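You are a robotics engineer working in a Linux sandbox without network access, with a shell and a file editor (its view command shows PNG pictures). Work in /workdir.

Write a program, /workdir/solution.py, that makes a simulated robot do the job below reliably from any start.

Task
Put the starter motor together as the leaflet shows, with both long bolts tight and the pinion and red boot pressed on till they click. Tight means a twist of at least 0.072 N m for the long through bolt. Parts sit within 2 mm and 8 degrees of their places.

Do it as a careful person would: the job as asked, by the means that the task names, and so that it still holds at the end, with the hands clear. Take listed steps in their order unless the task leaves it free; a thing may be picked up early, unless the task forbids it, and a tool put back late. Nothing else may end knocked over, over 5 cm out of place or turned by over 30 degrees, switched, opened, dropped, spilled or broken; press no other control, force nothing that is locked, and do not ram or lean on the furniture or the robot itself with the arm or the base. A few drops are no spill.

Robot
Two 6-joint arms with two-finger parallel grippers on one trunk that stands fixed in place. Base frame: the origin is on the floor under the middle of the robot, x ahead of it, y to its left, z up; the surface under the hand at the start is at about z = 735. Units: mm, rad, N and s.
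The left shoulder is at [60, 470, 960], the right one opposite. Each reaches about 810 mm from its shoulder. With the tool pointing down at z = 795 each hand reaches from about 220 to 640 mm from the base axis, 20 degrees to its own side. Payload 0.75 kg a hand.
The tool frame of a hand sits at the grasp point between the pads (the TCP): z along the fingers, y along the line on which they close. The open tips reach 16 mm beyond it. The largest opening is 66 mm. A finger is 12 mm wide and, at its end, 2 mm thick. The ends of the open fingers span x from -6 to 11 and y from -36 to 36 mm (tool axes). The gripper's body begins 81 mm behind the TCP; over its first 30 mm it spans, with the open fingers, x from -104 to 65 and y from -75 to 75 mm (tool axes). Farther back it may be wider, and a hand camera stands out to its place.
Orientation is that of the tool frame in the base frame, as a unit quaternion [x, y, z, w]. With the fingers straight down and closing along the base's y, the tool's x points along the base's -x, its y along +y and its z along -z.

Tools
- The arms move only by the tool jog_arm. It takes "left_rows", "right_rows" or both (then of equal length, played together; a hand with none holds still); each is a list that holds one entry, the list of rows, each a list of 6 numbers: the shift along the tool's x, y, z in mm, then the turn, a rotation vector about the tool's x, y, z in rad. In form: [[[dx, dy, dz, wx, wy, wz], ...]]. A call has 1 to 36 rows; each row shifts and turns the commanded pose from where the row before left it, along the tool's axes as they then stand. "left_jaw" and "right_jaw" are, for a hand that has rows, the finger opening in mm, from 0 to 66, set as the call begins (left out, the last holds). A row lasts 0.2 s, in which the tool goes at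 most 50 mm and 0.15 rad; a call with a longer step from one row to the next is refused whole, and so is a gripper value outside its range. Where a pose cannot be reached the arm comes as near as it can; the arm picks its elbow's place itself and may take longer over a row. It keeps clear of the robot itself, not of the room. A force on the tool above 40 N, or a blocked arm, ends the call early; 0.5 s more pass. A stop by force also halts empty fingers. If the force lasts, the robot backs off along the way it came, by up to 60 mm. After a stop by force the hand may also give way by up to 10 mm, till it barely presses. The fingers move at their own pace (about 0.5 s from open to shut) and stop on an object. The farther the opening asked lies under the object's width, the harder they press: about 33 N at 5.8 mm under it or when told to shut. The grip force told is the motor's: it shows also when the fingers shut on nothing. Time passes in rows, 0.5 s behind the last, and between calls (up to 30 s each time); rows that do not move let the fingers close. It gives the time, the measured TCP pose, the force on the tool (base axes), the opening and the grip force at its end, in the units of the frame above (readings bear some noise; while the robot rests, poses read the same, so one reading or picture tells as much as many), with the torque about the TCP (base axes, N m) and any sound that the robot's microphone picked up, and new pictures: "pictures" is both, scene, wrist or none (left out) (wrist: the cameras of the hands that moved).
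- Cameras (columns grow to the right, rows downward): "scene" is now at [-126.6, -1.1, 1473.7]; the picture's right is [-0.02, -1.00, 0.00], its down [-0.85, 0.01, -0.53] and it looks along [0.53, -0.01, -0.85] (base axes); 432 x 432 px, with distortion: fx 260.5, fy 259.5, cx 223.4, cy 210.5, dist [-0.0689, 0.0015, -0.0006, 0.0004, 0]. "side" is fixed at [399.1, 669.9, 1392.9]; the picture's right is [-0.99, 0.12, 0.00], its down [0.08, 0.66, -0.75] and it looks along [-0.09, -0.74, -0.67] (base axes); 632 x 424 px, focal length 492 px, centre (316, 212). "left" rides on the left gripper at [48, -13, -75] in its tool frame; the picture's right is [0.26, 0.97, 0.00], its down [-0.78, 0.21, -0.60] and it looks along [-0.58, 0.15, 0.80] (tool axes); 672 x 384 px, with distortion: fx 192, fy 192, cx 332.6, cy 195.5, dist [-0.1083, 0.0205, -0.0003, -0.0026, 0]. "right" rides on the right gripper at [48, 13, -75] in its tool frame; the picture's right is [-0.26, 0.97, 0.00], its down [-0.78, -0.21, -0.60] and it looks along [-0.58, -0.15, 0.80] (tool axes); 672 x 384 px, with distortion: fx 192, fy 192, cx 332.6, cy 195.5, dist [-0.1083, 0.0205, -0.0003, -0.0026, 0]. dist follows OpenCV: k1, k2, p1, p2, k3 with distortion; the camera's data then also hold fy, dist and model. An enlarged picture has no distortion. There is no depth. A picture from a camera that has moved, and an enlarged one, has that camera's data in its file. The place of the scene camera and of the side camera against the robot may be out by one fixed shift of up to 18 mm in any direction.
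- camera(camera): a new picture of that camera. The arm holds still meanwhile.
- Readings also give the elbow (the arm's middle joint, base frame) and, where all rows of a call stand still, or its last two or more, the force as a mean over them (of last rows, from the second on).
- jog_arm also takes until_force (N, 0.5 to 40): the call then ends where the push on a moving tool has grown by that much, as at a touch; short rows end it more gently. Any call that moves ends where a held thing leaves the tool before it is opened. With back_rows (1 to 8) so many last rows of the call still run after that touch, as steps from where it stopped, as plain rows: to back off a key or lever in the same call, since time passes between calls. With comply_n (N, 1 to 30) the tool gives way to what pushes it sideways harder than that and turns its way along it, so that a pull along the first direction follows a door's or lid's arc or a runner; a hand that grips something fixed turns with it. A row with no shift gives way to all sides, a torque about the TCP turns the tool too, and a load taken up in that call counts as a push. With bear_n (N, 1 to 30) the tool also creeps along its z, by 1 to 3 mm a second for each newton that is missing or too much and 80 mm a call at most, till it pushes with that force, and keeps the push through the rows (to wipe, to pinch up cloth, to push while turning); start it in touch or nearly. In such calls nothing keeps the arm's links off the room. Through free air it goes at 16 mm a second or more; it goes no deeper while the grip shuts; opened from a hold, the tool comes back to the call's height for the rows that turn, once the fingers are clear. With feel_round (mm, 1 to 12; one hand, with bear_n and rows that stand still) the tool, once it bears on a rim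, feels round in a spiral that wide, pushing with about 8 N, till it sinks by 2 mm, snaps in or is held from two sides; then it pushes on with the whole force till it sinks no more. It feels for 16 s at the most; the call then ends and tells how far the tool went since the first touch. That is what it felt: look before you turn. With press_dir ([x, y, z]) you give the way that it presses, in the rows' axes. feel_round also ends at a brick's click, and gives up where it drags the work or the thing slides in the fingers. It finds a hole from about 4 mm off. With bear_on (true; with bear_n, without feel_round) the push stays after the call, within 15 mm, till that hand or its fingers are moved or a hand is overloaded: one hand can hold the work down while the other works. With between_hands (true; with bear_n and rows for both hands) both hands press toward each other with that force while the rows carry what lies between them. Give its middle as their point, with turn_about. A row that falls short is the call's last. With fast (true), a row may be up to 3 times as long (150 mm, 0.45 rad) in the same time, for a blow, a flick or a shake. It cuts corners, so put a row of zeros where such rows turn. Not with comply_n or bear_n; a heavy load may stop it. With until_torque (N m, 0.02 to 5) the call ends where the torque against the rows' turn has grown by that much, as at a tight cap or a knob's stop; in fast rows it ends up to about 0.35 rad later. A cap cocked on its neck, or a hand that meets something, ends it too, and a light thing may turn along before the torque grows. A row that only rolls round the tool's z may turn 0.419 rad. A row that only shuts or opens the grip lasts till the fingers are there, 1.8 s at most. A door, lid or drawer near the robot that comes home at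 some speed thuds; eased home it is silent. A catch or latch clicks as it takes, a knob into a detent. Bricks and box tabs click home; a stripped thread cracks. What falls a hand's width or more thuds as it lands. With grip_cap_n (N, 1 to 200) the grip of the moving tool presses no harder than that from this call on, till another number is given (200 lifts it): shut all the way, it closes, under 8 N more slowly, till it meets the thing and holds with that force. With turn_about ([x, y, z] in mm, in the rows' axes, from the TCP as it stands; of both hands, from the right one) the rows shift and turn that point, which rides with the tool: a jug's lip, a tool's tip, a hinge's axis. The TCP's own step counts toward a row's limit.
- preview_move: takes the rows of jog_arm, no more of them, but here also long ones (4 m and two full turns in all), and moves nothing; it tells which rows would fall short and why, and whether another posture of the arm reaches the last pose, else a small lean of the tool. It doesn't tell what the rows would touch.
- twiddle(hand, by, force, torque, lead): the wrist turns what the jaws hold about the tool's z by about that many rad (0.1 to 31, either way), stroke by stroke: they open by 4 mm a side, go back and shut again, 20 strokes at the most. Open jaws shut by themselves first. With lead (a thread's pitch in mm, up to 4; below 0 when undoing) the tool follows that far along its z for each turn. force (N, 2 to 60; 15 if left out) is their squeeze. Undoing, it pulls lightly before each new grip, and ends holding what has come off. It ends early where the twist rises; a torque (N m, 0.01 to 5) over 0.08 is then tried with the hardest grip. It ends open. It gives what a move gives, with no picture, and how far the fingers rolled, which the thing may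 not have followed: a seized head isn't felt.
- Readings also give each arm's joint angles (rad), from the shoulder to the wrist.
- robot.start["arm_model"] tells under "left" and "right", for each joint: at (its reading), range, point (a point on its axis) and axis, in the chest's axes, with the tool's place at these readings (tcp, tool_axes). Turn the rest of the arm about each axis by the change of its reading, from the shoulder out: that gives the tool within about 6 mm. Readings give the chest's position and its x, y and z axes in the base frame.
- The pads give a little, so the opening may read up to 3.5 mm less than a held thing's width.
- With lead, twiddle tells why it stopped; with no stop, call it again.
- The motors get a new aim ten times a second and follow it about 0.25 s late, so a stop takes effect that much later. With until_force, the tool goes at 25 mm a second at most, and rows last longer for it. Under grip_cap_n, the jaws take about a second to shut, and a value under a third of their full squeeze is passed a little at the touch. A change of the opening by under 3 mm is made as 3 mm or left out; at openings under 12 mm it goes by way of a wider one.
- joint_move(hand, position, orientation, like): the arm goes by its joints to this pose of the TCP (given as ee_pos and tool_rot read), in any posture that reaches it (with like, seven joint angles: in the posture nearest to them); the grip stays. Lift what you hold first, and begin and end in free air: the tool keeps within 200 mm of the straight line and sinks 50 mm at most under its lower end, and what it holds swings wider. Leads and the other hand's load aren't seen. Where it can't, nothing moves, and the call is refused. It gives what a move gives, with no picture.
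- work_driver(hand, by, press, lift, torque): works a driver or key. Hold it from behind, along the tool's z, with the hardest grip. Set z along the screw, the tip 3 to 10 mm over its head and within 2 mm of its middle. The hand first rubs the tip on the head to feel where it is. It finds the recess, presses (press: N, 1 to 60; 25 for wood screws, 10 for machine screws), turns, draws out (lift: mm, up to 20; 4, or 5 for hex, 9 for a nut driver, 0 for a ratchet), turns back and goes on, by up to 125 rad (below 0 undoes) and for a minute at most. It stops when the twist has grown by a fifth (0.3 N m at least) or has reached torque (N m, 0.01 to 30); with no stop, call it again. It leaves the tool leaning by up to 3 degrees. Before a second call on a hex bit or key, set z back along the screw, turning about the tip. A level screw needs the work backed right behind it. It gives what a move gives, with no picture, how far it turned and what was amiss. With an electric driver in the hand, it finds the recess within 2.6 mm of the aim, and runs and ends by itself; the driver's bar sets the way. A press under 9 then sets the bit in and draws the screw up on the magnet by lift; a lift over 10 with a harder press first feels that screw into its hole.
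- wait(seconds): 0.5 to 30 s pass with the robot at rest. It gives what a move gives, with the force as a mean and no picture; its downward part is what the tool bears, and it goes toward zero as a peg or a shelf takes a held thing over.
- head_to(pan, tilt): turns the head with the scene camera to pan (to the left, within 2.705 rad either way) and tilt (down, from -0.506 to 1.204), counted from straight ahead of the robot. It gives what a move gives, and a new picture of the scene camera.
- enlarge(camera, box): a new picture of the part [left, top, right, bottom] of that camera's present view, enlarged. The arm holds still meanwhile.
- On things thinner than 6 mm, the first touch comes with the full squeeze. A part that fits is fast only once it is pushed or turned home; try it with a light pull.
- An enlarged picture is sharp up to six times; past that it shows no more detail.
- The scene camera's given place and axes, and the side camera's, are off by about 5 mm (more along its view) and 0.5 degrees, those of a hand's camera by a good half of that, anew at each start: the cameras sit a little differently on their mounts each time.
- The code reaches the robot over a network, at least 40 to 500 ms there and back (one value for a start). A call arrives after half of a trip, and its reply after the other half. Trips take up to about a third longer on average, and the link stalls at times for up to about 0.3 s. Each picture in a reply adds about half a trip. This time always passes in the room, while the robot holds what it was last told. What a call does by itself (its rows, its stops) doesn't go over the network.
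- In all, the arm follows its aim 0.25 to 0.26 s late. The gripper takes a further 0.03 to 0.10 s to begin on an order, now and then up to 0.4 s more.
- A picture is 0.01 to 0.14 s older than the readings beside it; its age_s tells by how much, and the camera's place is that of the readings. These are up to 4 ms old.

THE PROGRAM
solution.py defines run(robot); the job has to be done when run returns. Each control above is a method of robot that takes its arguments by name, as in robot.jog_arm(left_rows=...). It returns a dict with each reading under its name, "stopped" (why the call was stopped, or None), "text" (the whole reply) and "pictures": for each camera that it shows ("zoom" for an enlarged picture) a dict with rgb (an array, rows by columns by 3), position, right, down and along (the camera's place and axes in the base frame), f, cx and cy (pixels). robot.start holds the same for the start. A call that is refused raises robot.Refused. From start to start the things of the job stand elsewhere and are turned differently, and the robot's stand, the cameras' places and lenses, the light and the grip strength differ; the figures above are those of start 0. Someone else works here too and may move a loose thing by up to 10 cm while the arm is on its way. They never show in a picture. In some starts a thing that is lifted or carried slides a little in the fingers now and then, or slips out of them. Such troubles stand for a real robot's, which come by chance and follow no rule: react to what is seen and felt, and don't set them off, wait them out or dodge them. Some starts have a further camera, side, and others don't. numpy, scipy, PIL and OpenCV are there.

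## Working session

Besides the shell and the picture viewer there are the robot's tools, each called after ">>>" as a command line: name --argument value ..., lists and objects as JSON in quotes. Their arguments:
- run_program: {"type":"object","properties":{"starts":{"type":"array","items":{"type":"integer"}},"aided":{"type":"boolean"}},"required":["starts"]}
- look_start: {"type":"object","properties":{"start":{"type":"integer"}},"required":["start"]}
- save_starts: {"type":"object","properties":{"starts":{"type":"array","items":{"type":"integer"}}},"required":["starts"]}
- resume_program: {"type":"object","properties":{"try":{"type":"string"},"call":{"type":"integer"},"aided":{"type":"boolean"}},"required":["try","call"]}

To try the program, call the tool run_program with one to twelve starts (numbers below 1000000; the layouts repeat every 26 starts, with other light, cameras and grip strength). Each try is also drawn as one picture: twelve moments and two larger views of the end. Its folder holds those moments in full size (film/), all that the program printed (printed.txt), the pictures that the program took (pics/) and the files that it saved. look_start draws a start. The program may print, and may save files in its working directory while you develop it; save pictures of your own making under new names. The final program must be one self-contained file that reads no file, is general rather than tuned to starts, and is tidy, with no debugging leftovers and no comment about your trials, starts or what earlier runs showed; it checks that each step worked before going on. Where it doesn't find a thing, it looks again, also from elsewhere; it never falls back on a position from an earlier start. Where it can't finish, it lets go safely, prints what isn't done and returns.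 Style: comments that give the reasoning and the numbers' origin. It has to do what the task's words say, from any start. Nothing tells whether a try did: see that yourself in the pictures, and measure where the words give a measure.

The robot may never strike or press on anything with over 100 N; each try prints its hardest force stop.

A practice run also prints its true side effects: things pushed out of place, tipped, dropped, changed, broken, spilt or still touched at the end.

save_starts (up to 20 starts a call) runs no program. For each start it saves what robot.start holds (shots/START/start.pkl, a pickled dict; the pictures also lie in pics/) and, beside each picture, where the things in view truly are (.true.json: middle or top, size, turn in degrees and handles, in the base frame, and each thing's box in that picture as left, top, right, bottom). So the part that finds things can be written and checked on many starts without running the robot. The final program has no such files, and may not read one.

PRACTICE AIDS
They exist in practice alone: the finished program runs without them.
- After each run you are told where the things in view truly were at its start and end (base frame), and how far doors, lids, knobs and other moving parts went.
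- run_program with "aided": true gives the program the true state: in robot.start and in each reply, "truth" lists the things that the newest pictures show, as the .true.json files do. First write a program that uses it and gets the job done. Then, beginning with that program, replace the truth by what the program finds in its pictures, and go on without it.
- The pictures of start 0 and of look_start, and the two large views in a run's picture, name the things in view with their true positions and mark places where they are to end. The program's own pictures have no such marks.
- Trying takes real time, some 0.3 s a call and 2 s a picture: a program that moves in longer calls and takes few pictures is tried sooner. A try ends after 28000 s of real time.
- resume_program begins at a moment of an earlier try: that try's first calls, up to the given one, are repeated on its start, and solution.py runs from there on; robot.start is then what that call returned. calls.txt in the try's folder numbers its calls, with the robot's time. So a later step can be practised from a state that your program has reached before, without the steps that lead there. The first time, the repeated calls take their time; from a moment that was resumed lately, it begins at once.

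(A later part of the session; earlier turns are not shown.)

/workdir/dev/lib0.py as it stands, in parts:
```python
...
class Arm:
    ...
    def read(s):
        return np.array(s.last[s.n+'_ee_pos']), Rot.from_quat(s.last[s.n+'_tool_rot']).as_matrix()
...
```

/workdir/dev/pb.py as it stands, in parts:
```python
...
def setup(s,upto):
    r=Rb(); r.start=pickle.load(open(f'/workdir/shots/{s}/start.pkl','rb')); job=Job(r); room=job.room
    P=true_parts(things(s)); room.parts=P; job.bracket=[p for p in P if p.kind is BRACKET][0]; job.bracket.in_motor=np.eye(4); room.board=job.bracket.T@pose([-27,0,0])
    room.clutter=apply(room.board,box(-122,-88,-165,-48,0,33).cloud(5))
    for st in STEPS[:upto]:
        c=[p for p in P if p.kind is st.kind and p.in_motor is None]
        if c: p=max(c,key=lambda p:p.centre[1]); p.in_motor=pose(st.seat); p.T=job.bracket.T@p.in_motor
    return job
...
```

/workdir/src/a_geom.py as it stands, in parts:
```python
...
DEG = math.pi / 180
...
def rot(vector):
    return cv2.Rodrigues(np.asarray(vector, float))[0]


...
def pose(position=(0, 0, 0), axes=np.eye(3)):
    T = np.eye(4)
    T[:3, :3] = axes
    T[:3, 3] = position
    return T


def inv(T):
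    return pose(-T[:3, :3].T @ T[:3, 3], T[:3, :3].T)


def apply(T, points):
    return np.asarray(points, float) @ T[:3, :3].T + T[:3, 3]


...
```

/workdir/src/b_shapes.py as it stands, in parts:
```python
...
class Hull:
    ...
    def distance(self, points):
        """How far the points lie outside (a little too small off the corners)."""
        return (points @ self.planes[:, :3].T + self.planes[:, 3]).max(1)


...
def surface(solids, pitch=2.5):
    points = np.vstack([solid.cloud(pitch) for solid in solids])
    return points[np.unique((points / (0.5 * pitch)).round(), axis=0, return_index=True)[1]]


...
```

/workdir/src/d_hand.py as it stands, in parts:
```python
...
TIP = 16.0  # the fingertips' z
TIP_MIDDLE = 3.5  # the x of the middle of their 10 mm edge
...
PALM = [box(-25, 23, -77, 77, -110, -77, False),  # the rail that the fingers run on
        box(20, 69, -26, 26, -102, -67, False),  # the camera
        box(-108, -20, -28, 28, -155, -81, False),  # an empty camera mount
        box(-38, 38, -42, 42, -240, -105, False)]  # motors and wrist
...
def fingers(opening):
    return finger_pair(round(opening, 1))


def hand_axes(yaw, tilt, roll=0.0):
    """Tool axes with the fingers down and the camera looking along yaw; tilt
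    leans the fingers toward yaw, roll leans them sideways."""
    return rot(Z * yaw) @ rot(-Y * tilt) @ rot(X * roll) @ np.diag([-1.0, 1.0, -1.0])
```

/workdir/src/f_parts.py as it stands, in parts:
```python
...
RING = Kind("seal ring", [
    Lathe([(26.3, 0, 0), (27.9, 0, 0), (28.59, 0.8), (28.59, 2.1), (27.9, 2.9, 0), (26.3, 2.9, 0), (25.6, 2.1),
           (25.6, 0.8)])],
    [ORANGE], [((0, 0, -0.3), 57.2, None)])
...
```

```bash
cd /workdir && cat dev/helpers.py dev/t7.py dev/build.sh dev/last.py dev/pl.py dev/pb.py dev/env.py; ls dev runs
```

```text
# ---- dev helpers
import pickle, time, traceback
np.set_printoptions(precision=2,suppress=True,linewidth=170)
LOG=[]
def slim(r): return {k:v for k,v in r.items() if k not in('pictures','text','truth')}
def pack(pic): return {**pic,'rgb':cv2.imencode('.png',pic['rgb'])[1]}
def save(robot,name='log.pkl',**kw):
    pickle.dump(dict(start=dict(robot.start),log=LOG,**kw),open(name,'wb'))
KINDS={'bracket':BRACKET,'bearing':BEARING,'holder':HOLDER,'brush':BRUSH,'armature':ARMATURE,'ring':RING,'housing':HOUSING,'shim':SHIM,'cover':COVER,'bolt':BOLT,'pinion':PINION,'boot':BOOT}
def truth_parts(truth):
    out=[]
    for t in truth:
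        k=KINDS.get(t['name'].split()[-1])
        if k:
            p=Part(k); p.T=pose(t['centre'])@spin((t['yaw']+90)*DEG)@pose(-k.middle); p.truth=t
            if k is BRACKET: p.T=pose([*t['centre'][:2],745])@spin((t['yaw']+90)*DEG)
            out.append(p)
    return out
ROBOT=[None]; EVENTS=[]
class Recorder:
    def __init__(s,robot): s._r=robot; s.start=robot.start; s.Refused=robot.Refused; s.n=0; s.clock=0; ROBOT[0]=s
    def __getattr__(s,name):
        f=getattr(s._r,name)
        def call(**k):
            r=f(**k); s.n+=1; s.clock=r.get('clock',s.clock)
            if name not in('enlarge','camera','head_to'):
                kk={a:b for a,b in k.items() if 'rows' not in a}
                LOG.append(dict(tag='call',name=name,n=s.n,args=kk,text=r['text'] if name!='jog_arm' or r['stopped'] or 'bear_n' in k or 'sound' in r['text'].lower() or 'heard' in r['text'].lower() else None,reply=slim(r)))
            else:
                s.pic=list(r['pictures'].values())[0]
                if k.get('camera')=='scene': LOG.append(dict(tag='tile',n=s.n,pic=pack(s.pic)))
            return r
        return call
def note(what,kind=None,view=None,fit=None,**kw):
    r=ROBOT[0]; e=dict(tag='note',what=what,kind=kind and kind.name,n=r.n,t=r.clock,**kw)
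    if 'solids' in e: e['solids']=[(p.kind.name,p.in_motor) for p in JOB[0].fitted]
    if view is not None:
        if not hasattr(view,'packed'): view.packed=dict(rgb=cv2.imencode('.jpg',view.rgb,[cv2.IMWRITE_JPEG_QUALITY,97,cv2.IMWRITE_JPEG_SAMPLING_FACTOR,cv2.IMWRITE_JPEG_SAMPLING_FACTOR_444])[1],f=view.f[0],fy=view.f[1],cx=view.centre[0],cy=view.centre[1],dist=view.dist)
        e.update(pic=view.packed,cam=view.T,tool=view.tool,w=getattr(view,'width_',None),hand=np.array([h.corners for h in view.hand[0]][0]))
        j=JOB[0]; e['world']=[(p.kind.name,p.T) for p in j.room.parts if p.T is not None]; e['board']=j.room.board
        e['held']=j.hold and (j.hold.part.kind.name,j.hold.T)
    if fit is not None: e.update(T=fit.T,share=fit.share,length=fit.length)
    if view is None and JOB[0]: e['state']=dump_state(JOB[0])
    LOG.append(e)
JOB=[None]

def dump_state(j):
    A=[dict(errors=a.errors.copy(),mount=a.mount,drift=a.drift.copy(),aim=a.aim,aim_known=a.aim_known,q=a.q,load=a.load,read=a.read,width=a.width,force=a.force) for a in j.arms]
    h=j.hold
    return dict(arms=A,parts=[{k:v for k,v in vars(p).items() if k!='kind'} for p in j.room.parts],board=j.room.board,walls=[w.corners for w in j.room.walls[1:]],clutter=j.room.clutter,
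        scene=j.scene and (j.scene.T,j.scene.f,j.scene.centre,j.scene.dist,j.scene.rgb.shape),
        hold=h and dict(arm=j.arms.index(h.arm),part=j.room.parts.index(h.part),grasp=tuple(h.grasp),rest={k:v for k,v in vars(h).items() if k not in('arm','part','grasp')}))
def resume_job(robot,run,call):
    """robot: the live one; returns (Recorder, Job) in the state logged at that call"""
    d=pickle.load(open('/workdir/runs/%s/log.pkl'%run,'rb')); now=robot.start
    robot=Recorder(robot); robot.start=d['start']; robot.n=call; job=JOB[0]=Job(robot)
    S=[e['state'] for e in d['log'] if 'state' in e and e['n']==call]
    if not S:
        for a in job.arms: a.take(now); a.lose_aim()
        return robot,job
    S=S[-1]
    for a,s in zip(job.arms,S['arms']): vars(a).update(s)
    for p,s in zip(job.room.parts,S['parts']): vars(p).update(s)
    job.room.board=S['board']; job.room.walls+= [Hull(c,False) for c in S['walls']]; job.room.clutter=S['clutter']
    T,f,c,dist,shape=S['scene']; job.scene=View(dict(rgb=np.zeros(shape,np.uint8),f=f[0],fy=f[1],cx=c[0],cy=c[1],dist=dist),T)
    if S['hold']:
        h=S['hold']; job.hold=Hold.__new__(Hold); vars(job.hold).update(h['rest'],arm=job.arms[h['arm']],part=job.room.parts[h['part']],grasp=Grasp(*h['grasp']))
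    return robot,job
def run(robot):
    robot=Recorder(robot); job=JOB[0]=Job(robot)
    try:
        job.get_ready()
        for step in STEPS[:NSTEPS]:
            job.carry_out(step); save(robot)
    except Exception as e: print(traceback.format_exc()[-500:])
    save(robot); print('cpu %.0f'%time.process_time())
NSTEPS=11
#!/bin/bash
# build.sh [test file]  : solution.py = src parts (+ dev helpers + test)
cd /workdir
if [ -z "$1" ]; then cat src/[a-z]_*.py > solution.py; else cat src/[a-y]_*.py dev/helpers.py "$1" > solution.py; fi
python3 -m py_compile solution.py && rm -rf __pycache__
"""last.py N [cols] [scale]: the last N zoom pictures of the newest try"""
exec(open('/workdir/dev/env.py').read())
r=sorted(glob.glob('/workdir/runs/*_start*'))[-1]; print(r); a=sys.argv[1:]
fs=sorted(glob.glob(r+'/pics/*zoom.png'),key=lambda f:int(f.split('/')[-1].split('_')[0]))[-int(a[0]):]
sheet([cv2.imread(f) for f in fs],int(a[1]) if len(a)>1 else 3,scale=float(a[2]) if len(a)>2 else .7)
exec(open('/workdir/dev/sc.py').read())
from layouts import things
class Rb: pass
for s in map(int,sys.argv[1:]):
    r=Rb(); r.start=pickle.load(open(f'shots/{s}/start.pkl','rb')); job=Job(r); room=job.room
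    P=true_parts(things(s)); room.parts=P; job.bracket=[p for p in P if p.kind is BRACKET][0]; job.bracket.in_motor=np.eye(4); room.board=job.bracket.T@pose([-27,0,0])
    room.clutter=apply(room.board,box(-122,-88,-165,-48,0,33).cloud(5))
    out=[]; t0=time.time()
    for st in STEPS:
        c=[p for p in P if p.kind is st.kind and p.in_motor is None]
        if not c: continue
        p=max(c,key=lambda p:p.centre[1]); tg=look_alikes(st.kind,job.course(st,min(st.inside-.7,4)))
        pl=plan_move(room,job.arms,p,p.T,tg,st.clear+9,st.most_lean); tag=''
        f=lambda pl:'NONE' if not pl else '%s%d/%.0f'%(pl.arm.side[0],pl.grasp.lean,pl.cost)
        if not pl or pl.cost>AWKWARD: tag='*'+f(plan_detour(room,job.arms,p,tg,st.clear+9,st.most_lean))
        if tag or pl.cost>12: out.append(st.kind.name.split()[-1][:3]+':'+f(pl)+tag)
        p.in_motor=pose(st.seat); p.T=job.bracket.T@p.in_motor
    print(s,*out,'%.0fs'%(time.time()-t0),flush=True)
exec(open('/workdir/dev/sc.py').read())
from layouts import things
class Rb: pass
def setup(s,upto):
    r=Rb(); r.start=pickle.load(open(f'/workdir/shots/{s}/start.pkl','rb')); job=Job(r); room=job.room
    P=true_parts(things(s)); room.parts=P; job.bracket=[p for p in P if p.kind is BRACKET][0]; job.bracket.in_motor=np.eye(4); room.board=job.bracket.T@pose([-27,0,0])
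    room.clutter=apply(room.board,box(-122,-88,-165,-48,0,33).cloud(5))
    for st in STEPS[:upto]:
        c=[p for p in P if p.kind is st.kind and p.in_motor is None]
        if c: p=max(c,key=lambda p:p.centre[1]); p.in_motor=pose(st.seat); p.T=job.bracket.T@p.in_motor
    return job
if __name__=='__main__':
  for s in map(int,sys.argv[1:]):
    job=setup(s,12); room=job.room; st=STEPS[12]; p=[p for p in room.parts if p.kind is BOOT][0]; cloud=room.cloud([p])
    G=grasps(BOOT); T0=job.course(st,4); print('layout',s,'bracket',job.bracket.T[:2,3],'boot',p.centre,p.T[:3,2])
    pl={};pk={}
    for g in G:
        sg=int(np.sign(g.T[2,0]+1e-9)*g.lean)
        for a in job.arms:
            for tag,T,out,op in (('place',T0@g.T,pl,g.width+RELEASE),('pick',p.T@g.T,pk,g.opening)):
                c=a.strain(T)
                if np.isfinite(c) and (tag=='pick' or g.lean<=57): out.setdefault((a.side[0],sg),[]).append(leeway(room,T,op,cloud))
    for tag,o in (('place',pl),('pick',pk)): print(' ',tag,' '.join('%s%d:%d/%d(%.1f)'%(*k,sum(np.array(v)>=0),len(v),max(v)) for k,v in sorted(o.items()) if abs(k[1])>=30))
"""exec all src parts into this namespace"""
import glob, pickle, sys, os, time
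for _f in sorted(glob.glob('/workdir/src/[a-y]_*.py')):
    exec(compile(open(_f).read(), _f, 'exec'))
np.set_printoptions(precision=2,suppress=True,linewidth=170)
def load(run,name='log.pkl'):
    return pickle.load(open(glob.glob(f'/workdir/runs/{run:03d}_*/{name}')[0],'rb'))
def draw(view,bodies,k=2,others=(),pitch=None,crop=None,cols=((0,255,0),(255,0,255),(0,255,255),(255,128,0))):
    im=cv2.resize(view.rgb[...,::-1],None,fx=k,fy=k,interpolation=cv2.INTER_CUBIC)
    allp=[]
    for i,(solids,T) in enumerate(bodies):
        p,t=visible_edges(solids,T,view,pitch or 4/view.scale(T[:3,3]),[b for j,b in enumerate(bodies) if j!=i]+list(others))
        px=(view.project(apply(T,p))+0.5)*k-0.5; allp.append(px)
        for u,v in px: cv2.circle(im,(int(u*16),int(v*16)),10,cols[i%len(cols)],-1,cv2.LINE_AA,4)
    if crop is not None and len(allp[0]):
        c=(allp[0].min(0)+allp[0].max(0))/2
        return cv2.getRectSubPix(im,crop,(float(int(c[0])),float(int(c[1]))))
    return im
def sheet(ims,cols,out='/tmp/a.png',scale=1):
    h=max(i.shape[0] for i in ims); w=max(i.shape[1] for i in ims); rows=(len(ims)+cols-1)//cols
    M=np.zeros((rows*h,cols*w,3),np.uint8)
    for k,i in enumerate(ims): M[k//cols*h:k//cols*h+i.shape[0],k%cols*w:k%cols*w+i.shape[1]]=i
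    if scale!=1: M=cv2.resize(M,None,fx=scale,fy=scale,interpolation=cv2.INTER_AREA)
    cv2.imwrite(out,M)
def label(im,s):
    cv2.putText(im,str(s),(2,13),0,0.45,(0,0,0),3); cv2.putText(im,str(s),(2,13),0,0.45,(0,255,255),1); return im
def loads(run,name='log.pkl'):
    return {int(f.split('start')[1].split('/')[0]):pickle.load(open(f,'rb')) for f in sorted(glob.glob(f'/workdir/runs/{run:03d}_*/{name}'))}
PAL=[(255,0,0),(0,160,0),(0,0,255),(200,0,200),(0,160,200),(90,90,90),(200,160,0),(0,0,0)]
def plot(series,xr,yr,w=330,h=240,title=''):
    im=np.full((h,w,3),255,np.uint8); f=lambda x,y:(int((x-xr[0])/(xr[1]-xr[0])*w),int(h-(y-yr[0])/(yr[1]-yr[0])*h))
    def ticks(r):
        s=10**np.floor(np.log10((r[1]-r[0])/3)); s*=[1,2,5][int(np.searchsorted([2,5],(r[1]-r[0])/3/s,'right'))]; return np.arange(np.ceil(r[0]/s),r[1]/s)*s
    for x in ticks(xr): cv2.line(im,f(x,yr[0]),f(x,yr[1]),(215,)*3); cv2.putText(im,'%g'%x,(f(x,0)[0],h-3),0,.33,(0,0,0))
    for y in ticks(yr): cv2.line(im,f(xr[0],y),f(xr[1],y),(215,)*3); cv2.putText(im,'%g'%y,(1,f(0,y)[1]),0,.33,(0,0,0))
    for k,s in enumerate(series):
        for x,y in s: cv2.circle(im,f(x,y),2,PAL[k%8],-1)
    cv2.putText(im,title,(30,12),0,.4,(0,0,0)); cv2.rectangle(im,(0,0),(w-1,h-1),(0,0,0)); return im
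dev:
an5.py
bias.py
br.py
build.sh
env.py
err0.pkl
errm.py
f1.py
f2.py
fing.py
hand.py
hand2.py
helpers.py
last.py
layouts.py
lib0.py
mont.py
mount.py
parts.py
pb.py
pl.py
plat.py
plat2.py
rd.py
reach.py
refine.py
s0.py
sc.py
scale.py
shape.py
show.py
t1.py
t2.py
t3.py
t4.py
t5.py
t6.py
t7.py
t8.py
x1.py

runs:
003_start0
004_start0
005_start0
006_start0
007_start0
008_start0
009_start0
010_start0
011_start0
011_start1
011_start2
011_start3
012_start0
013_start2
014_start2
015_start2
016_start1
017_start0
017_start1
017_start2
018_start13
018_start18
018_start20
018_start24
018_start3
018_start7
018_start8
018_start9
019_start0
019_start10
019_start11
019_start12
019_start14
019_start15
019_start17
019_start2
019_start4
019_start5
019_start6
019_start8
020_start0
020_start2
020_start4
021_start1
021_start13
021_start3
021_start5
021_start8
021_start9
022_start0
022_start2
022_start4
023_start0
023_start2
023_start4
024_start2
025_start2
026_start2
027_start2
028_start2
029_start2
030_start2
031_start2
```

```bash
cd /workdir && cat src/b_shapes.py src/h_calibrate.py src/i_find.py
```

```text
# ---------------------------------------------------------------------------
# Solid models: they tell which edges a camera sees
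# ---------------------------------------------------------------------------

class Lathe:
    """A solid of revolution about local z. The profile is a list of (r, z)
    corners; a third entry 0 marks a corner that shows no sharp edge."""

    def __init__(self, profile, at=(0, 0)):
        self.at = np.array([at[0], at[1], 0.0])
        self.corners = np.array([(*c, 1)[:3] for c in profile], float)
        self.start = self.corners[:, :2]
        self.span = np.roll(self.start, -1, 0) - self.start
        real = self.start[:, 0] + self.start[:, 0] + self.span[:, 0] > 0
        self.start, self.span = self.start[real], self.span[real]
        r, z = self.corners[:, 0].max(), self.corners[:, 1]
        self.bounds = self.at + list(itertools.product((-r, r), (-r, r), (z.min(), z.max())))

    def edges(self, eye, pitch):
        """Points and tangents on the corner circles and the outlines of the walls."""
        points, tangents = [], []
        for r, z, sharp in self.corners:
            if sharp and r > 0:
                n = max(10, int(2 * math.pi * r / pitch))
                a = (np.arange(n) + 0.5) * 2 * math.pi / n
                points.append(np.c_[r * np.cos(a), r * np.sin(a), np.full(n, z)])
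                tangents.append(np.c_[-np.sin(a), np.cos(a), np.zeros(n)])
        e = eye - self.at
        for (r, z), (dr, dz) in zip(self.start, self.span):
            if abs(dz) < 1.1:
                continue
            c = (r + (e[2] - z) * dr / dz) / (math.hypot(e[0], e[1]) + 1e-9)
            if abs(c) < 0.97:
                n = max(2, int(math.hypot(dr, dz) / pitch))
                s = (np.arange(n) + 0.5) / n
                for a in math.atan2(e[1], e[0]) + np.array([-1, 1]) * math.acos(c):
                    out = np.array([math.cos(a), math.sin(a), 0])
                    points.append(np.outer(r + s * dr, out) + np.outer(z + s * dz, Z))
                    tangents.append(np.tile(unit(dr * out + dz * Z), (n, 1)))
        if not points:
            return np.zeros((0, 3)), np.zeros((0, 3))
        return np.vstack(points) + self.at, np.vstack(tangents)

    def hit(self, eye, rays):
        """For each ray eye + t * ray, the first t > 0 on the surface, else inf."""
        e = eye - self.at
        (r, z), (dr, dz) = self.start.T, self.span.T
        rr = (rays[:, :2] ** 2).sum(1)[:, None]
        er = (rays[:, :2] @ e[:2])[:, None]
        ee = e[:2] @ e[:2]
        rz = rays[:, 2:] + 1e-12
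        flat = np.abs(dz) < 1e-9
        t = (z[flat] - e[2]) / rz
        s = (np.sqrt(np.maximum(ee + 2 * er * t + rr * t * t, 0)) - r[flat]) / dr[flat]
        found = [np.where((s >= 0) & (s <= 1) & (t > 0), t, np.inf)]
        r, z, dz, slope = r[~flat], z[~flat], dz[~flat], dr[~flat] / dz[~flat]
        r0, r1 = r + slope * (e[2] - z), slope * rz
        a, b, c = rr - r1 * r1 + 1e-12, er - r0 * r1, ee - r0 * r0
        square = b * b - a * c
        root = np.sqrt(np.maximum(square, 0))
        for t in ((-b - root) / a, (-b + root) / a):
            s = (e[2] + t * rz - z) / dz
            found.append(np.where((square > 0) & (s >= 0) & (s <= 1) & (t > 0), t, np.inf))
        return np.hstack(found).min(1)

    def cloud(self, pitch):
        """Points all over the surface."""
        rings = []
        for start, span in zip(self.start, self.span):
            n = math.ceil(np.linalg.norm(span) / pitch)
            for r, z in start + np.outer(np.arange(n + 1) / max(n, 1), span):
                a = np.linspace(0, 2 * math.pi, math.ceil(2 * math.pi * r / pitch) + 1, endpoint=False)
                rings.append(np.c_[r * np.cos(a), r * np.sin(a), np.full(len(a), z)])
        return np.vstack(rings) + self.at


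class Hull:
    """A convex solid, given by its corners."""

    def __init__(self, corners, drawn=True):
        hull = ConvexHull(np.asarray(corners, float))
        self.corners, self.bounds, self.faces = hull.points, hull.points, hull.simplices
        self.planes = np.unique(hull.equations.round(5), axis=0)
        self.lines, self.creases = [], []  # sharp edges; blunt ones, which only show in outline
        for i, near in enumerate(hull.neighbors if drawn else []):
            for k, j in enumerate(near):
                line, planes = hull.points[np.delete(hull.simplices[i], k)], hull.equations[[i, j]]
                if i < j and planes[0, :3] @ planes[1, :3] < 0.68:
                    self.lines.append(line)
                elif i < j and planes[0, :3] @ planes[1, :3] < 0.999:
                    self.creases.append((line, planes))

    def edges(self, eye, pitch):
        points, tangents = [np.zeros((0, 3))], [np.zeros((0, 3))]
        for a, b in self.lines + [line for line, planes in self.creases if np.prod(planes @ [*eye, 1]) < 0]:
            n = max(1, int(np.linalg.norm(b - a) / pitch))
            points.append(a + np.outer((np.arange(n) + 0.5) / n, b - a))
            tangents.append(np.tile(unit(b - a), (n, 1)))
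        return np.vstack(points), np.vstack(tangents)

    def hit(self, eye, rays):
        rate = rays @ self.planes[:, :3].T + 1e-12
        t = -(self.planes[:, :3] @ eye + self.planes[:, 3]) / rate
        enter = np.where(rate < 0, t, -np.inf).max(1)
        leave = np.where(rate > 0, t, np.inf).min(1)
        return np.where((enter < leave) & (enter > 0), enter, np.inf)

    def cloud(self, pitch):
        points = []
        for a, b, c in self.corners[self.faces]:
            n = math.ceil(max(np.linalg.norm([a - b, b - c, c - a], axis=1)) / pitch)
            i, j = np.triu_indices(n + 1)
            points.append(a + np.outer(i / n, b - a) + np.outer((n - j) / n, c - a))
        return np.vstack(points)

    def distance(self, points):
        """How far the points lie outside (a little too small off the corners)."""
        return (points @ self.planes[:, :3].T + self.planes[:, 3]).max(1)


class Placed:
    """A solid at the pose T, so that several parts can be fitted as one body."""

    def __init__(self, solid, T):
        self.solid, self.T = solid, T

    def edges(self, eye, pitch):
        points, tangents = self.solid.edges(apply(inv(self.T), eye), pitch)
        return apply(self.T, points), tangents @ self.T[:3, :3].T

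    def hit(self, eye, rays):
        return self.solid.hit(apply(inv(self.T), eye), rays @ self.T[:3, :3])


def prism(outline, z0, z1, drawn=True):
    return Hull([(x, y, z) for x, y in outline for z in (z0, z1)], drawn)


def box(x0, x1, y0, y1, z0, z1, drawn=True):
    return prism([(x0, y0), (x1, y0), (x1, y1), (x0, y1)], z0, z1, drawn)


def circle(r, z, at=(0, 0)):
    """A mark or shallow hole: only its outline counts."""
    return Lathe([(r, z - 0.01), (r + 0.01, z, 0), (r, z, 0)], at)


def surface(solids, pitch=2.5):
    points = np.vstack([solid.cloud(pitch) for solid in solids])
    return points[np.unique((points / (0.5 * pitch)).round(), axis=0, return_index=True)[1]]


def depth_along(bodies, eye, rays):
    """First hit of each ray on any of the bodies: (solids, pose) pairs."""
    t = np.full(len(rays), np.inf)
    for solids, T in bodies:
        local_eye, local_rays = apply(inv(T), eye), rays @ T[:3, :3]
        for solid in solids:
            t = np.minimum(t, solid.hit(local_eye, local_rays))
    return t


def visible_edges(solids, T, view, pitch, others=()):
    """The edge points and tangents (model frame) of a body that the view shows."""
    eye = apply(inv(T), view.eye)
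    points, tangents = map(np.vstack, zip(*(s.edges(eye, pitch) for s in solids)))
    world = apply(T, points)
    keep = view.shows(world, 3)
    points, tangents, world = points[keep], tangents[keep], world[keep]
    rays = world - view.eye
    reach = np.linalg.norm(rays, axis=1)
    # A ray that grazes a round wall meets it a little before the outline: try
    # a ray 0.12 mm to either side, and take the point if either gets there.
    side = unit(np.cross(rays, tangents @ T[:3, :3].T))
    own = [depth_along([(solids, T)], view.eye, rays + k * 0.12 * side) for k in (-1, 1)]
    keep = np.maximum(*own) > 1 - 0.3 / reach
    # What other bodies hide is known less well, so keep 0.8 mm from their outlines.
    if others:
        for k in (-1, 1):
            keep[keep] = depth_along(others, view.eye, (rays + k * 0.8 * side)[keep]) > 1 - 1.0 / reach[keep]
    return points[keep], tangents[keep]


# ---------------------------------------------------------------------------
# Calibration: each hand's camera on its own fingertips, each arm on the bracket
# ---------------------------------------------------------------------------

def calibrate_mount(arm):
    """Find where the camera sits on the hand. The fingertips are one rigid model per opening,
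    so each picture is fitted as if the camera had been moved to put its finger at opening 0."""
    pictures = []
    for opening in (66, 24):
        arm.set_jaw(opening)
        for side in (-1, 1):
            frame = zoom_frame(View(arm.lens, arm.mount), ball([4, side * (arm.width / 2 + 2), 6], 15))
            picture = arm.robot.enlarge(camera=arm.side, box=frame)["pictures"]["zoom"]
            pictures.append((picture, side, arm.width))
    arm.set_jaw(66)
    return fit_mount(arm, pictures)


def fit_mount(arm, pictures):
    best = None
    for depth in (-5, 0, 5):
        # Each fingertip's apparent place gives a line on which the camera lies.
        A, b, shares = np.eye(3) / 5 ** 2, arm.told_mount[:3, 3] / 5 ** 2, []
        for picture, side, opening in pictures:
            view, tip = View(picture, arm.told_mount), [fingers(opening)[0 if side < 0 else 3]]
            T = pose(unit(np.array([TIP_MIDDLE, 0, TIP]) - view.eye) * depth)
            T, _ = slide_to_edges(tip, T, view, 7)
            T, share, _, cover = fit_edges(tip, T, [view], [3, 3, 3, 1e-4, 1e-4, 1e-4], start=5.5)
            weight = np.linalg.inv(cover[:3, :3] + 0.1 ** 2 * np.eye(3)) * (share > 0.3)
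            A, b = A + weight, b + weight @ (view.eye - T[:3, 3])
            shares.append(share)
        if best is None or np.mean(shares) > best[0]:
            best = np.mean(shares), np.linalg.solve(A, b)
    arm.mount = pose(best[1], arm.told_mount[:3, :3])
    return best[0]


def fit_errors(arm, sights, target):
    """The arm's errors that best explain where its camera saw the target from each posture."""
    def misfit(x):
        errors = x * ERROR_SPREAD
        # The model leaves about 0.3 mm and 3 mrad unexplained.
        return np.r_[np.ravel([gap(target, arm.true_pose(q, errors) @ arm.mount @ seen) / np.repeat([0.3, 0.003], 3)
                               for q, seen in sights]), x]

    result = least_squares(misfit, arm.errors / ERROR_SPREAD, loss="soft_l1", f_scale=2.0, max_nfev=12)
    arm.errors = result.x * ERROR_SPREAD
    return np.abs(result.fun[:-len(ERROR_SPREAD)]).max()


# Yaw, tilt and roll of the hand (degrees): wide apart, so that they tell the joints' errors apart.
CALIBRATION_VIEWS = [(0, 15, 0), (0, 35, 0), (-50, 20, -15), (-60, 0, 15), (60, 0, -15), (50, 25, 15), (0, 0, 0)]


def calibrate(arm, room, bracket):
    """Before this the hand may be 30 mm off, so the first looks are from well above."""
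    sights = []
    for yaw, tilt, roll in CALIBRATION_VIEWS:
        rough = len(sights) < 2
        spots = (spot for distance in ((130, 160) if rough else (70, 100, 130)) for spot in room.viewpoints(
            arm, bracket.centre, distance, [yaw, yaw / 2], range(tilt, 55, 5), roll, FAR if rough else 20))
        _, spot = next(spots, (None, None))
        if spot is None:
            continue
        room.travel(arm, spot, margin=FAR if rough else 20)
        if arm.mount is arm.told_mount:
            calibrate_mount(arm)
        doubt = 45 if not sights else 12
        view = arm.look(ball(bracket.centre, 48 + doubt / 2))
        others = [view.hand] + room.bodies([bracket], bracket.centre)
        T, share, *_ = match(BRACKET.solids, [bracket.T @ spin(a * DEG) for a in ((-8, -4, 0, 4, 8) if rough else (0,))],
                         view, doubt, [20, 20, 20, 0.1, 0.1, 0.1], others)
        if share > 0.35:
            sights.append((view.q, inv(view.T) @ T))
            fit_errors(arm, sights, bracket.T)
    if len(sights) < 4:
        raise Trouble(f"the {arm.side} hand does not see the bracket")
    return sights


# ---------------------------------------------------------------------------
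# Finding things: colour proposes places, the models' edges decide
# ---------------------------------------------------------------------------

# The stretch of bench that the arms can work on (x, y), and the pixels per mm of its map.
MAP_NEAR, MAP_FAR, MAP_SIDE, MAP_SCALE = 200.0, 720.0, 500.0, 1.5


def overview(robot, camera, whole):
    """Enlargements of all that a camera shows of the bench, joined into one view that looks
    straight down from the camera's place. whole: the camera's full view, with its true pose."""
    grid = np.stack(np.meshgrid(np.arange(MAP_NEAR + 30, MAP_FAR, 10), np.arange(-450, 451, 10), BOARD_Z), -1)
    grid = grid[whole.shows(grid, 2) & (np.linalg.norm(grid - whole.eye, axis=-1) < 2 * (whole.eye[2] - BOARD_Z))]
    pixels, field = whole.project(grid), np.array([whole.width, whole.height])
    size = np.ceil(field / np.clip(MAP_SCALE / whole.scale(grid.mean(0)), 1, 6))
    low, high = pixels.min(0), np.maximum(pixels.max(0) - size, pixels.min(0))
    steps = [np.linspace(a, b, math.ceil((b - a) / (0.92 * s)) + 1) for a, b, s in zip(low, high, size)]
    tiles = []
    for corner in itertools.product(*steps):
        corner = np.minimum(corner, field - size).round()
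        if ((pixels > corner) & (pixels < corner + size)).all(1).any():
            frame = [int(v) for v in (*corner, *(corner + size))]
            tiles.append(View(robot.enlarge(camera=camera, box=frame)["pictures"]["zoom"], whole.T))
    return join(tiles)


def join(tiles):
    eye = tiles[0].eye
    size = round(2 * MAP_SIDE * MAP_SCALE), round((MAP_FAR - MAP_NEAR) * MAP_SCALE)
    view = View({"rgb": np.zeros((size[1], size[0], 3), np.uint8), "f": MAP_SCALE * (eye[2] - BOARD_Z),
                 "cx": (MAP_SIDE - eye[1]) * MAP_SCALE, "cy": (MAP_FAR - eye[0]) * MAP_SCALE}, pose(eye, np.c_[-Y, -X, -Z]))
    total, weights = np.zeros(view.rgb.shape, np.float32), np.zeros(view.rgb.shape[:2], np.float32)
    for tile in tiles:
        H = tile.matrix @ tile.T[:3, :3].T @ view.T[:3, :3] @ np.linalg.inv(view.matrix)
        # Each tile fades toward its border, so that its own exposure leaves no edge.
        fade = np.outer(*(np.minimum(np.arange(n), np.arange(n)[::-1]) for n in tile.rgb.shape[:2])).astype(np.float32)
        rgb, fade = (cv2.warpPerspective(image, H, size, flags=cv2.INTER_LINEAR | cv2.WARP_INVERSE_MAP)
                     for image in (tile.rgb, fade))
        total, weights = total + rgb * fade[..., None], weights + fade
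    view.rgb, view.covered = (total / (weights[..., None] + 1e-6)).astype(np.uint8), weights > 0
    return view


class Survey:
    """A joined view, read in colour."""

    def __init__(self, view):
        self.view = view
        log = np.log(cv2.GaussianBlur(view.rgb.astype(np.float32), (0, 0), 0.8) + 8)
        self.tints = np.dstack([log[..., 0] - log[..., 1], log[..., 1] - log[..., 2], log.mean(2)])
        # The board is the one large thing of a warm, pale colour; it sets the white balance.
        warm = (np.abs(self.tints[..., 0] - 0.17) < 0.15) & (np.abs(self.tints[..., 1] - 0.28) < 0.17) & view.covered
        self.tints -= np.median(self.tints[largest_patch(warm, 12)], axis=0)
        self.wood = largest_patch(self.likeness([WOOD]) > 0.3, 12)
        white = self.likeness([PAPER]) > 0.2
        self.paper = white & largest_patch(grown(white, 3), 10) & ~grown(self.wood, 3)
        self.strange = (self.likeness([WOOD, BENCH]) < 0.02) & view.covered & ~self.paper
        self.taken = ~view.covered

    def likeness(self, paints):
        return np.max([np.exp(-0.5 * (((self.tints - np.float32(p[:3])) / np.float32([p[3], p[3], p[4]])) ** 2).sum(2))
                       for p in paints], axis=0)

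    def places(self, mask, z):
        """Where the lines of sight through these pixels reach the height z."""
        return self.view.at_height(np.argwhere(mask)[:, ::-1], z)

    def take(self, body, margin):
        self.taken |= grown(self.view.mask(body), margin * MAP_SCALE)

    def board(self, known=None):
        """The board's pose, from its outline and its fixtures."""
        T = known
        if T is None:
            corners = cv2.boxPoints(cv2.minAreaRect(self.places(self.wood, BOARD_Z)[:, :2].astype(np.float32)))
            # The robot's base may hide the near side: go by the far one.
            left, right = sorted(sorted(corners, key=lambda c: c[0])[2:], key=lambda c: -c[1])
            T = pose([*(left + right) / 2, BOARD_Z]) @ spin(math.atan2(*((right - left) * [1, -1]))) @ pose(-145 * X)
        solids = [BOARD] + FIXTURES
        T, _ = slide_to_edges(solids, T, self.view, 15)
        return fit_edges(solids, T, [self.view], [20, 20, 15, 0.004, 0.004, 0.05], [([PLATFORM], np.eye(4))], 12)

    def leaflet(self):
        """The pose of the leaflet's foot: the straight line at which white begins most sharply."""
        points = self.places(self.paper, BENCH_Z)[::3]
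        best = 0.25 * 420 * 4 * MAP_SCALE ** 2 / 3, None  # at least a quarter of its width has to show
        for yaw in np.arange(-40, 40, 0.5) * DEG if len(points) else ():
            depth, across, _ = (points @ rot(Z * yaw)).T
            step = np.convolve(np.bincount(depth.clip(0).astype(int)), [1] * 4 + [-1] * 4)[3:]
            if step.max() > best[0]:
                foot = across[np.abs(depth - step.argmax()) < 12]
                best = step.max(), spin(yaw) @ pose([step.argmax(), np.percentile(foot, [2, 98]).mean(), BENCH_Z])
        return best[1]

    def peaks(self, kind, room):
        """The pixels round which there is the most of this kind's first colour, on nothing too bulky to be it."""
        bulky = opened(self.strange & ~self.taken, (1.2 * kind.radius + 4) * MAP_SCALE)
        likeness = self.likeness(kind.paints[:1]) * ~self.taken * ~grown(bulky, 3)
        likeness = cv2.resize(likeness, None, fx=1 / 3, fy=1 / 3, interpolation=cv2.INTER_AREA)
        sigma = 0.75 * kind.radius * MAP_SCALE / 3
        blobs = cv2.GaussianBlur(likeness, (0, 0), sigma) - cv2.GaussianBlur(likeness, (0, 0), 2 * sigma)
        found = np.argwhere((blobs == cv2.dilate(blobs, np.ones((7, 7)))) & (blobs > 0.01))
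        pixels = found[np.argsort(-blobs[tuple(found.T)]), ::-1] * 3 + 1
        # The leaflet shows the same parts.
        points = self.view.at_height(pixels, BOARD_Z + 0.6 * kind.height)
        return pixels[np.min([wall.distance(points) for wall in room.walls], axis=0) > 0][:8]

    def candidates(self, kind, room):
        """Poses at which this kind may lie, with their scores, the best first."""
        view, fixtures, spread = self.view, [(FIXTURES, room.board)], [8, 8, 0.5, 0.1, 0.1, 0.2]
        likeness, found = self.likeness(kind.paints) * ~self.taken, []

        def rate(T, share, favour):
            inside = view.mask((kind.solids, T), fixtures)
            if (inside & ~self.taken).sum() > 0.3 * inside.sum():
                rim = grown(inside, 6) & ~grown(inside, 3)
                plain = 1 - 0.7 * (self.strange & ~self.taken)[rim].mean()
                found.append((favour * (share - CHANCE) * plain * math.sqrt(likeness[inside].mean()), share, T))

        # One view can't tell a thing on its rest from one lying flat behind it: the rest goes first.
        for foot in RESTS.get(kind, ()):
            guesses = [room.board @ pose(foot) @ R for R in standing_poses(kind)]
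            rate(*match(kind.solids, guesses, view, 4, spread, fixtures, 1, 4)[:2], 1.3)
        for pixel in self.peaks(kind, room):
            fit = match(kind.solids, room.lies(kind, view, pixel), view, 4 + 0.3 * kind.size, spread, fixtures, 3, 5.5)
            rate(room.lay(kind, pose(axes=fit.T[:3, :3]), view, view.project(apply(fit.T, kind.middle))), fit.share, 1)
        return sorted(found, key=lambda f: -f[0])

    def clutter(self):
        """Points that stand for whatever else lies about. One view gives no height, so each
        thing is taken to be as high as it is wide, anywhere along the line of sight."""
        strange = self.strange & ~self.taken
        depth = cv2.distanceTransform(strange.astype(np.uint8), cv2.DIST_L2, 3) / MAP_SCALE
        height = 1.7 * cv2.dilate(np.minimum(depth, 25), np.ones((31, 31))) * grown(depth > 4, 4 * MAP_SCALE)
        sparse = np.zeros_like(strange)
        sparse[::8, ::8] = True
        return np.vstack([self.places(sparse & (height > h), BOARD_Z + h) for h in range(0, 45, 6)])


def recognise(kind, T, view, room, others, doubt):
    """How a part lies, from a close view of it: each way that it can rest is tried on a
    reduced picture, and the best few on the sharp one."""
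    middle = apply(T, kind.middle)
    coarse = view.reduced(min(1, 20 / (kind.radius * view.scale(middle))))
    if room.on_rest(kind, T):
        guesses, spread = [T @ R for R in standing_poses(kind)], [8, 8, 2, 0.02, 0.02, 0.3]
    else:
        guesses, spread = [T] + room.lies(kind, view, view.project(middle)), [8, 8, 6, 0.1, 0.1, 0.3]
    slid = sorted((slide_to_edges(kind.solids, G, coarse, doubt, others) for G in guesses), key=lambda s: -s[1])
    fits = sorted((fit_edges(kind.solids, G, [coarse], spread, others, 4) for G, _ in slid[:10]), key=lambda f: -f.evidence)
    best = max((fit_edges(kind.solids, fit.T, [view], spread, others, 5.5) for fit in fits[:5]), key=lambda f: f.evidence)
    # One view tells a tilt poorly: a part that fits about as well lying level does lie level.
    level = fit_edges(kind.solids, levelled(kind, best.T), [view], [3, 3, 3, 0.006, 0.006, 0.1], others, 4)
    return level if level.evidence > 0.9 * best.evidence else best


def levelled(kind, T):
    """T, turned about the part's middle so that its axis is upright or level, whichever is nearer."""
    axes = T[:3, :3]
    if abs(axes[2, 2]) > 0.7 or kind.fold == 2:
        highest = axes[:, np.abs(axes[2]).argmax()]
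        turn = align(highest, Z * np.sign(highest[2]))
    else:
        turn = align(axes[:, 2], unit(axes[:, 2] * [1, 1, 0]))
    return pose(apply(T, kind.middle), turn @ axes) @ pose(-kind.middle)


def grown(mask, pixels):
    return cv2.distanceTransform((~mask).astype(np.uint8), cv2.DIST_L2, 5) <= pixels


def opened(mask, pixels):
    """The mask without all that is thinner than twice this."""
    return grown(~grown(~mask, pixels), pixels)


def largest_patch(mask, pixels):
    count, labels, stats, _ = cv2.connectedComponentsWithStats(opened(mask, pixels).astype(np.uint8))
    return labels == 1 + stats[1:, cv2.CC_STAT_AREA].argmax() if count > 1 else np.zeros_like(mask)
```

```bash
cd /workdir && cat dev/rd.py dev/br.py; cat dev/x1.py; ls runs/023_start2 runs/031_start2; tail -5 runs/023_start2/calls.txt
```

```text
"""rd.py RUN START [kinds|all] [pics]: print the notes of a try"""
exec(open('/workdir/dev/sc.py').read())
NAMES={k.name:k for k in KINDS.values()}
def view_of(e): return View(unpack(e['pic']),e['cam'])
def fmt(v):
    if isinstance(v,np.ndarray):
        if len(v)==6: return '[%s|%s]'%(' '.join('%.1f'%x for x in v[:3]),' '.join('%.1f'%x for x in v[3:]/DEG))
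        return '[%s]'%' '.join('%.1f'%x for x in v)
    return '%.2f'%v if isinstance(v,float) else str(v)
SKIP={'state','tag','what','kind','n','t','pic','cam','tool','w','hand','world','board','held','T','solids','length'}
def line(e): return '%d %.0fs %s %s '%(e['n'],e['t'],e['what'],(e['kind'] or '').split()[-1][:5] if e['kind'] else '')+' '.join('%s'%fmt(v) if k in('change','off','miss','share','h') else '%s=%s'%(k,fmt(v)) for k,v in e.items() if k not in SKIP)
def picture(e,k=1,crop=None):
    v=view_of(e); hand=(fingers(2*(abs(e['hand'][0,1])-1.65+1.77)),e['tool'])
    if 'T' not in e: im=draw(v,[],k)
    else:
        solids=[Placed(s,T) for n,T in e['solids'] for s in NAMES[n].solids] if 'solids' in e else NAMES[e['kind']].solids
        im=draw(v,[(solids,e['T'])],k,others=[hand],crop=crop)
    return label(im,'%d %s %.2f'%(e['n'],e['what'],e.get('share',0)))
if __name__=='__main__':
    d=loads(int(sys.argv[1]))[int(sys.argv[2])] if 0 else pickle.load(open(glob.glob('/workdir/runs/%03d_start%s/log.pkl'%(int(sys.argv[1]),sys.argv[2]))[0],'rb'))
    a,b=(map(int,sys.argv[3].split('-')) if len(sys.argv)>3 else (0,1e9)); whats=sys.argv[4].split(',') if len(sys.argv)>4 else []
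    ims=[]; low=[]
    for e in d['log']:
        if not a<=e['n']<=b: continue
        if e['tag']=='note' and e['what']=='lower': low.append('%.1f(%.1f,%.1f)'%(e['h'],*e['off'])); continue
        if e['tag']=='call' and e['text'] or e['tag']=='note':
            if low: print('   lower',*low); low=[]
        if e['tag']=='call' and e['text'] and e['name']!='joint_move': print(e['n'],e['name'],e['args'],[l for l in e['text'].split('\n') if not l.startswith(('left_','right_','clock','chest','head'))])
        if e['tag']=='note':
            print(line(e))
            if 'pic' in e and (e['what'] in whats or 'all' in whats): ims.append(picture(e))
    if low: print('   lower',*low)
    if ims: sheet(ims[-12:],2 if len(ims)<5 else 3,scale=1 if len(ims)<5 else .72)
"""br.py RUN [starts]: one line per part"""
exec(open('/workdir/dev/rd.py').read().split("if __name__")[0])
D=loads(int(sys.argv[1])); want=[int(a) for a in sys.argv[2:]]
for s,d in D.items():
    if want and s not in want: continue
    print('== start',s); out=''; low=[]
    for e in d['log']:
        if e['tag']=='call' and e['text'] and e['name']!='joint_move' and (e['reply'].get('stopped') or e['name']=='twiddle' or 'sound' in e['reply']): out+=' <%d %s %s>'%(e['n'],e['reply'].get('stopped') or '',e['reply'].get('sound') or '')
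        if e['tag']!='note': continue
        w=e['what']
        if w in('plan','detour'): print(out); out='%d %ds %s%s %s%d/%.0f'%(e['n'],e['t'],'*' if w=='detour' else '',e['kind'].split()[-1][:4],e['arm'][0],e['lean'],e['cost'])
        elif w in('locate','pregrasp') and e['share']<.45: out+=' %s%.2f'%(w[:3],e['share'])
        elif w=='shut': out+=' w%.1f'%e['width']
        elif w=='hold' and (e['share']<.42 or np.abs(e['change'][:3]).max()>1.5 or np.abs(e['change'][3:]).max()>3*DEG): out+=' H%d%s%.2f'%(e['n'],fmt(e['change']),e['share'])
        elif w=='motor' and e['share']<.42: out+=' M%d:%.2f'%(e['n'],e['share'])
        elif w=='settled': out+=' |'
        elif w=='lower': out+=' %.1f'%e['h']
        elif w=='inspect': out+=' => %s %.2f'%(fmt(e['off']),e['share'])
        elif w not in('locate','pregrasp','grasp','hold','motor','refit','view'): out+=' {'+line(e)+'}'
    print(out)
def run(robot):
    robot,job=resume_job(robot,'023_start2',223); arm=job.arms[0]
    d=pickle.load(open('/workdir/runs/023_start2/log.pkl','rb'))
    e=[e for e in d['log'] if e['tag']=='note' and e['kind']=='seal ring' and 'cam' in e][-1]; arm.mount=inv(e['tool'])@e['cam']
    R=arm.tool@pose([4.57,.2,15.49],(inv(e['tool'])@e['T'])[:3,:3])
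    def show(tag): print(tag,arm.tool[:3,3],arm.width,arm.reply['left_grip_force'],arm.reply['stopped'])
    def pic(): robot.enlarge(camera='left',box=[190,90,470,250])
    axes=arm.tool[:3,:3]; arm.find_aim()
    for w in (48,40,30):
        v=arm.look(ball(R[:3,3],38)); R=match(RING.solids,[R],v,8,[5,5,5,.02,.02,.01],[v.hand]).T
        W=pose(R[:3,3]-4*Z,axes)@pose([-3.5,0,-16])
        arm.go(up(5)@W); arm.go(W); arm.settle(W,np.zeros(3),along=.6,tries=6)
        arm.set_jaw(w); show(w); pic()
        try:
            arm.go(up(4)@W); show('up'); pic()
            arm.take(robot.wait(seconds=5)); show('wait'); pic()
        except Trouble as t: print(t); show('lost'); pic(); pic()
        arm.set_jaw(66); arm.find_aim()
runs/023_start2:
calls.txt
film
film.png
log.pkl
pics
printed.txt
solution.py

runs/031_start2:
calls.txt
film
film.png
pics
printed.txt
solution.py
222 377.2 s jog_arm
223 378.6 s jog_arm
224 380.8 s jog_arm
225 382.1 s jog_arm
226 384.0 s jog_arm
```

View /workdir/start0/pics/000_side.png

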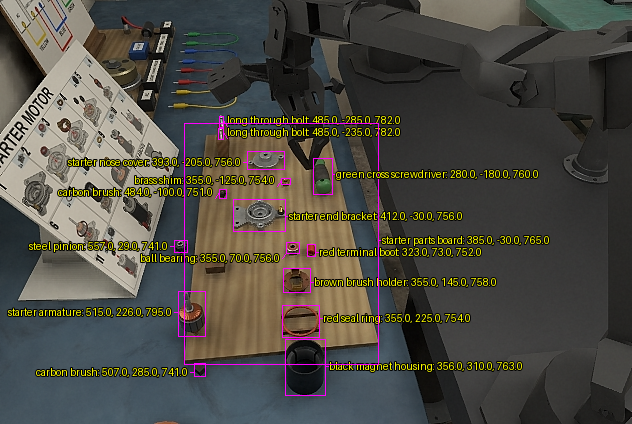

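```bash
cd /workdir && cat > /tmp/r1.py <<'E'
exec(open('/workdir/dev/pb.py').read().split("if __name__")[0])
job=setup(2,5); room=job.room
fit=[p for p in room.parts if p.in_motor is not None]
cloud=np.vstack([apply(p.in_motor,surface(p.kind.solids,1.2)) for p in fit])
ringc=surface(RING.solids,0.8)
def clear(T,op,cl,hulls=None):
    loc=apply(inv(T),cl)
    return min(h.distance(loc).min() for h in (hulls or fingers(op)))
for cant in (0,6,12,18,24):
  out=[]
  for lean in (-57,-48,-42,-36,-24,0,24,36,42,48,57):
    axes=rot(Z*(90*DEG-90*DEG))@hand_axes(0,lean*DEG)   # closing along y
    # lowest corner of the tip at z=0.6 in the ring, at the wall
    corner=np.array([TIP_MIDDLE+(-5 if axes[2,0]>0 else 5)*(lean!=0)*min(1,abs(lean)/40)*0.7,0,TIP])
    G=pose([0,27.1,0.9],axes)@pose(-corner)
    best=None
    for h in np.arange(4,60,1.0):
        C=pose([0,27.1,1.45])@pose(axes=rot(-X*cant*DEG))@pose([0,-27.1,-1.45])
        R=pose([0,0,10.1+h])@C
        T=R@G
        c=min(clear(T,7,cloud),clear(T,7,cloud,PALM)-4)
        if c>0.8: best=h;break
    out.append('%d:%s(%.1f)'%(lean,best,clear(G,3,ringc[np.abs(ringc[:,0])>9])))
  print(cant,*out)
E
python3 /tmp/r1.py
```

```text
0 -57:36.0(-0.7) -48:37.0(0.3) -42:38.0(1.3) -36:38.0(1.9) -24:44.0(2.3) 0:49.0(3.4) 24:46.0(2.6) 36:38.0(2.9) 42:38.0(2.4) 48:37.0(1.5) 57:36.0(0.1)
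6 -57:17.0(-0.7) -48:31.0(0.3) -42:32.0(1.3) -36:33.0(1.9) -24:34.0(2.3) 0:35.0(3.4) 24:34.0(2.6) 36:33.0(2.9) 42:32.0(2.4) 48:31.0(1.5) 57:27.0(0.1)
12 -57:17.0(-0.7) -48:16.0(0.3) -42:17.0(1.3) -36:22.0(1.9) -24:26.0(2.3) 0:28.0(3.4) 24:26.0(2.6) 36:22.0(2.9) 42:17.0(2.4) 48:15.0(1.5) 57:16.0(0.1)
18 -57:16.0(-0.7) -48:14.0(0.3) -42:14.0(1.3) -36:12.0(1.9) -24:12.0(2.3) 0:10.0(3.4) 24:12.0(2.6) 36:12.0(2.9) 42:13.0(2.4) 48:14.0(1.5) 57:15.0(0.1)
24 -57:15.0(-0.7) -48:11.0(0.3) -42:11.0(1.3) -36:11.0(1.9) -24:11.0(2.3) 0:7.0(3.4) 24:11.0(2.6) 36:11.0(2.9) 42:11.0(2.4) 48:11.0(1.5) 57:14.0(0.1)
```

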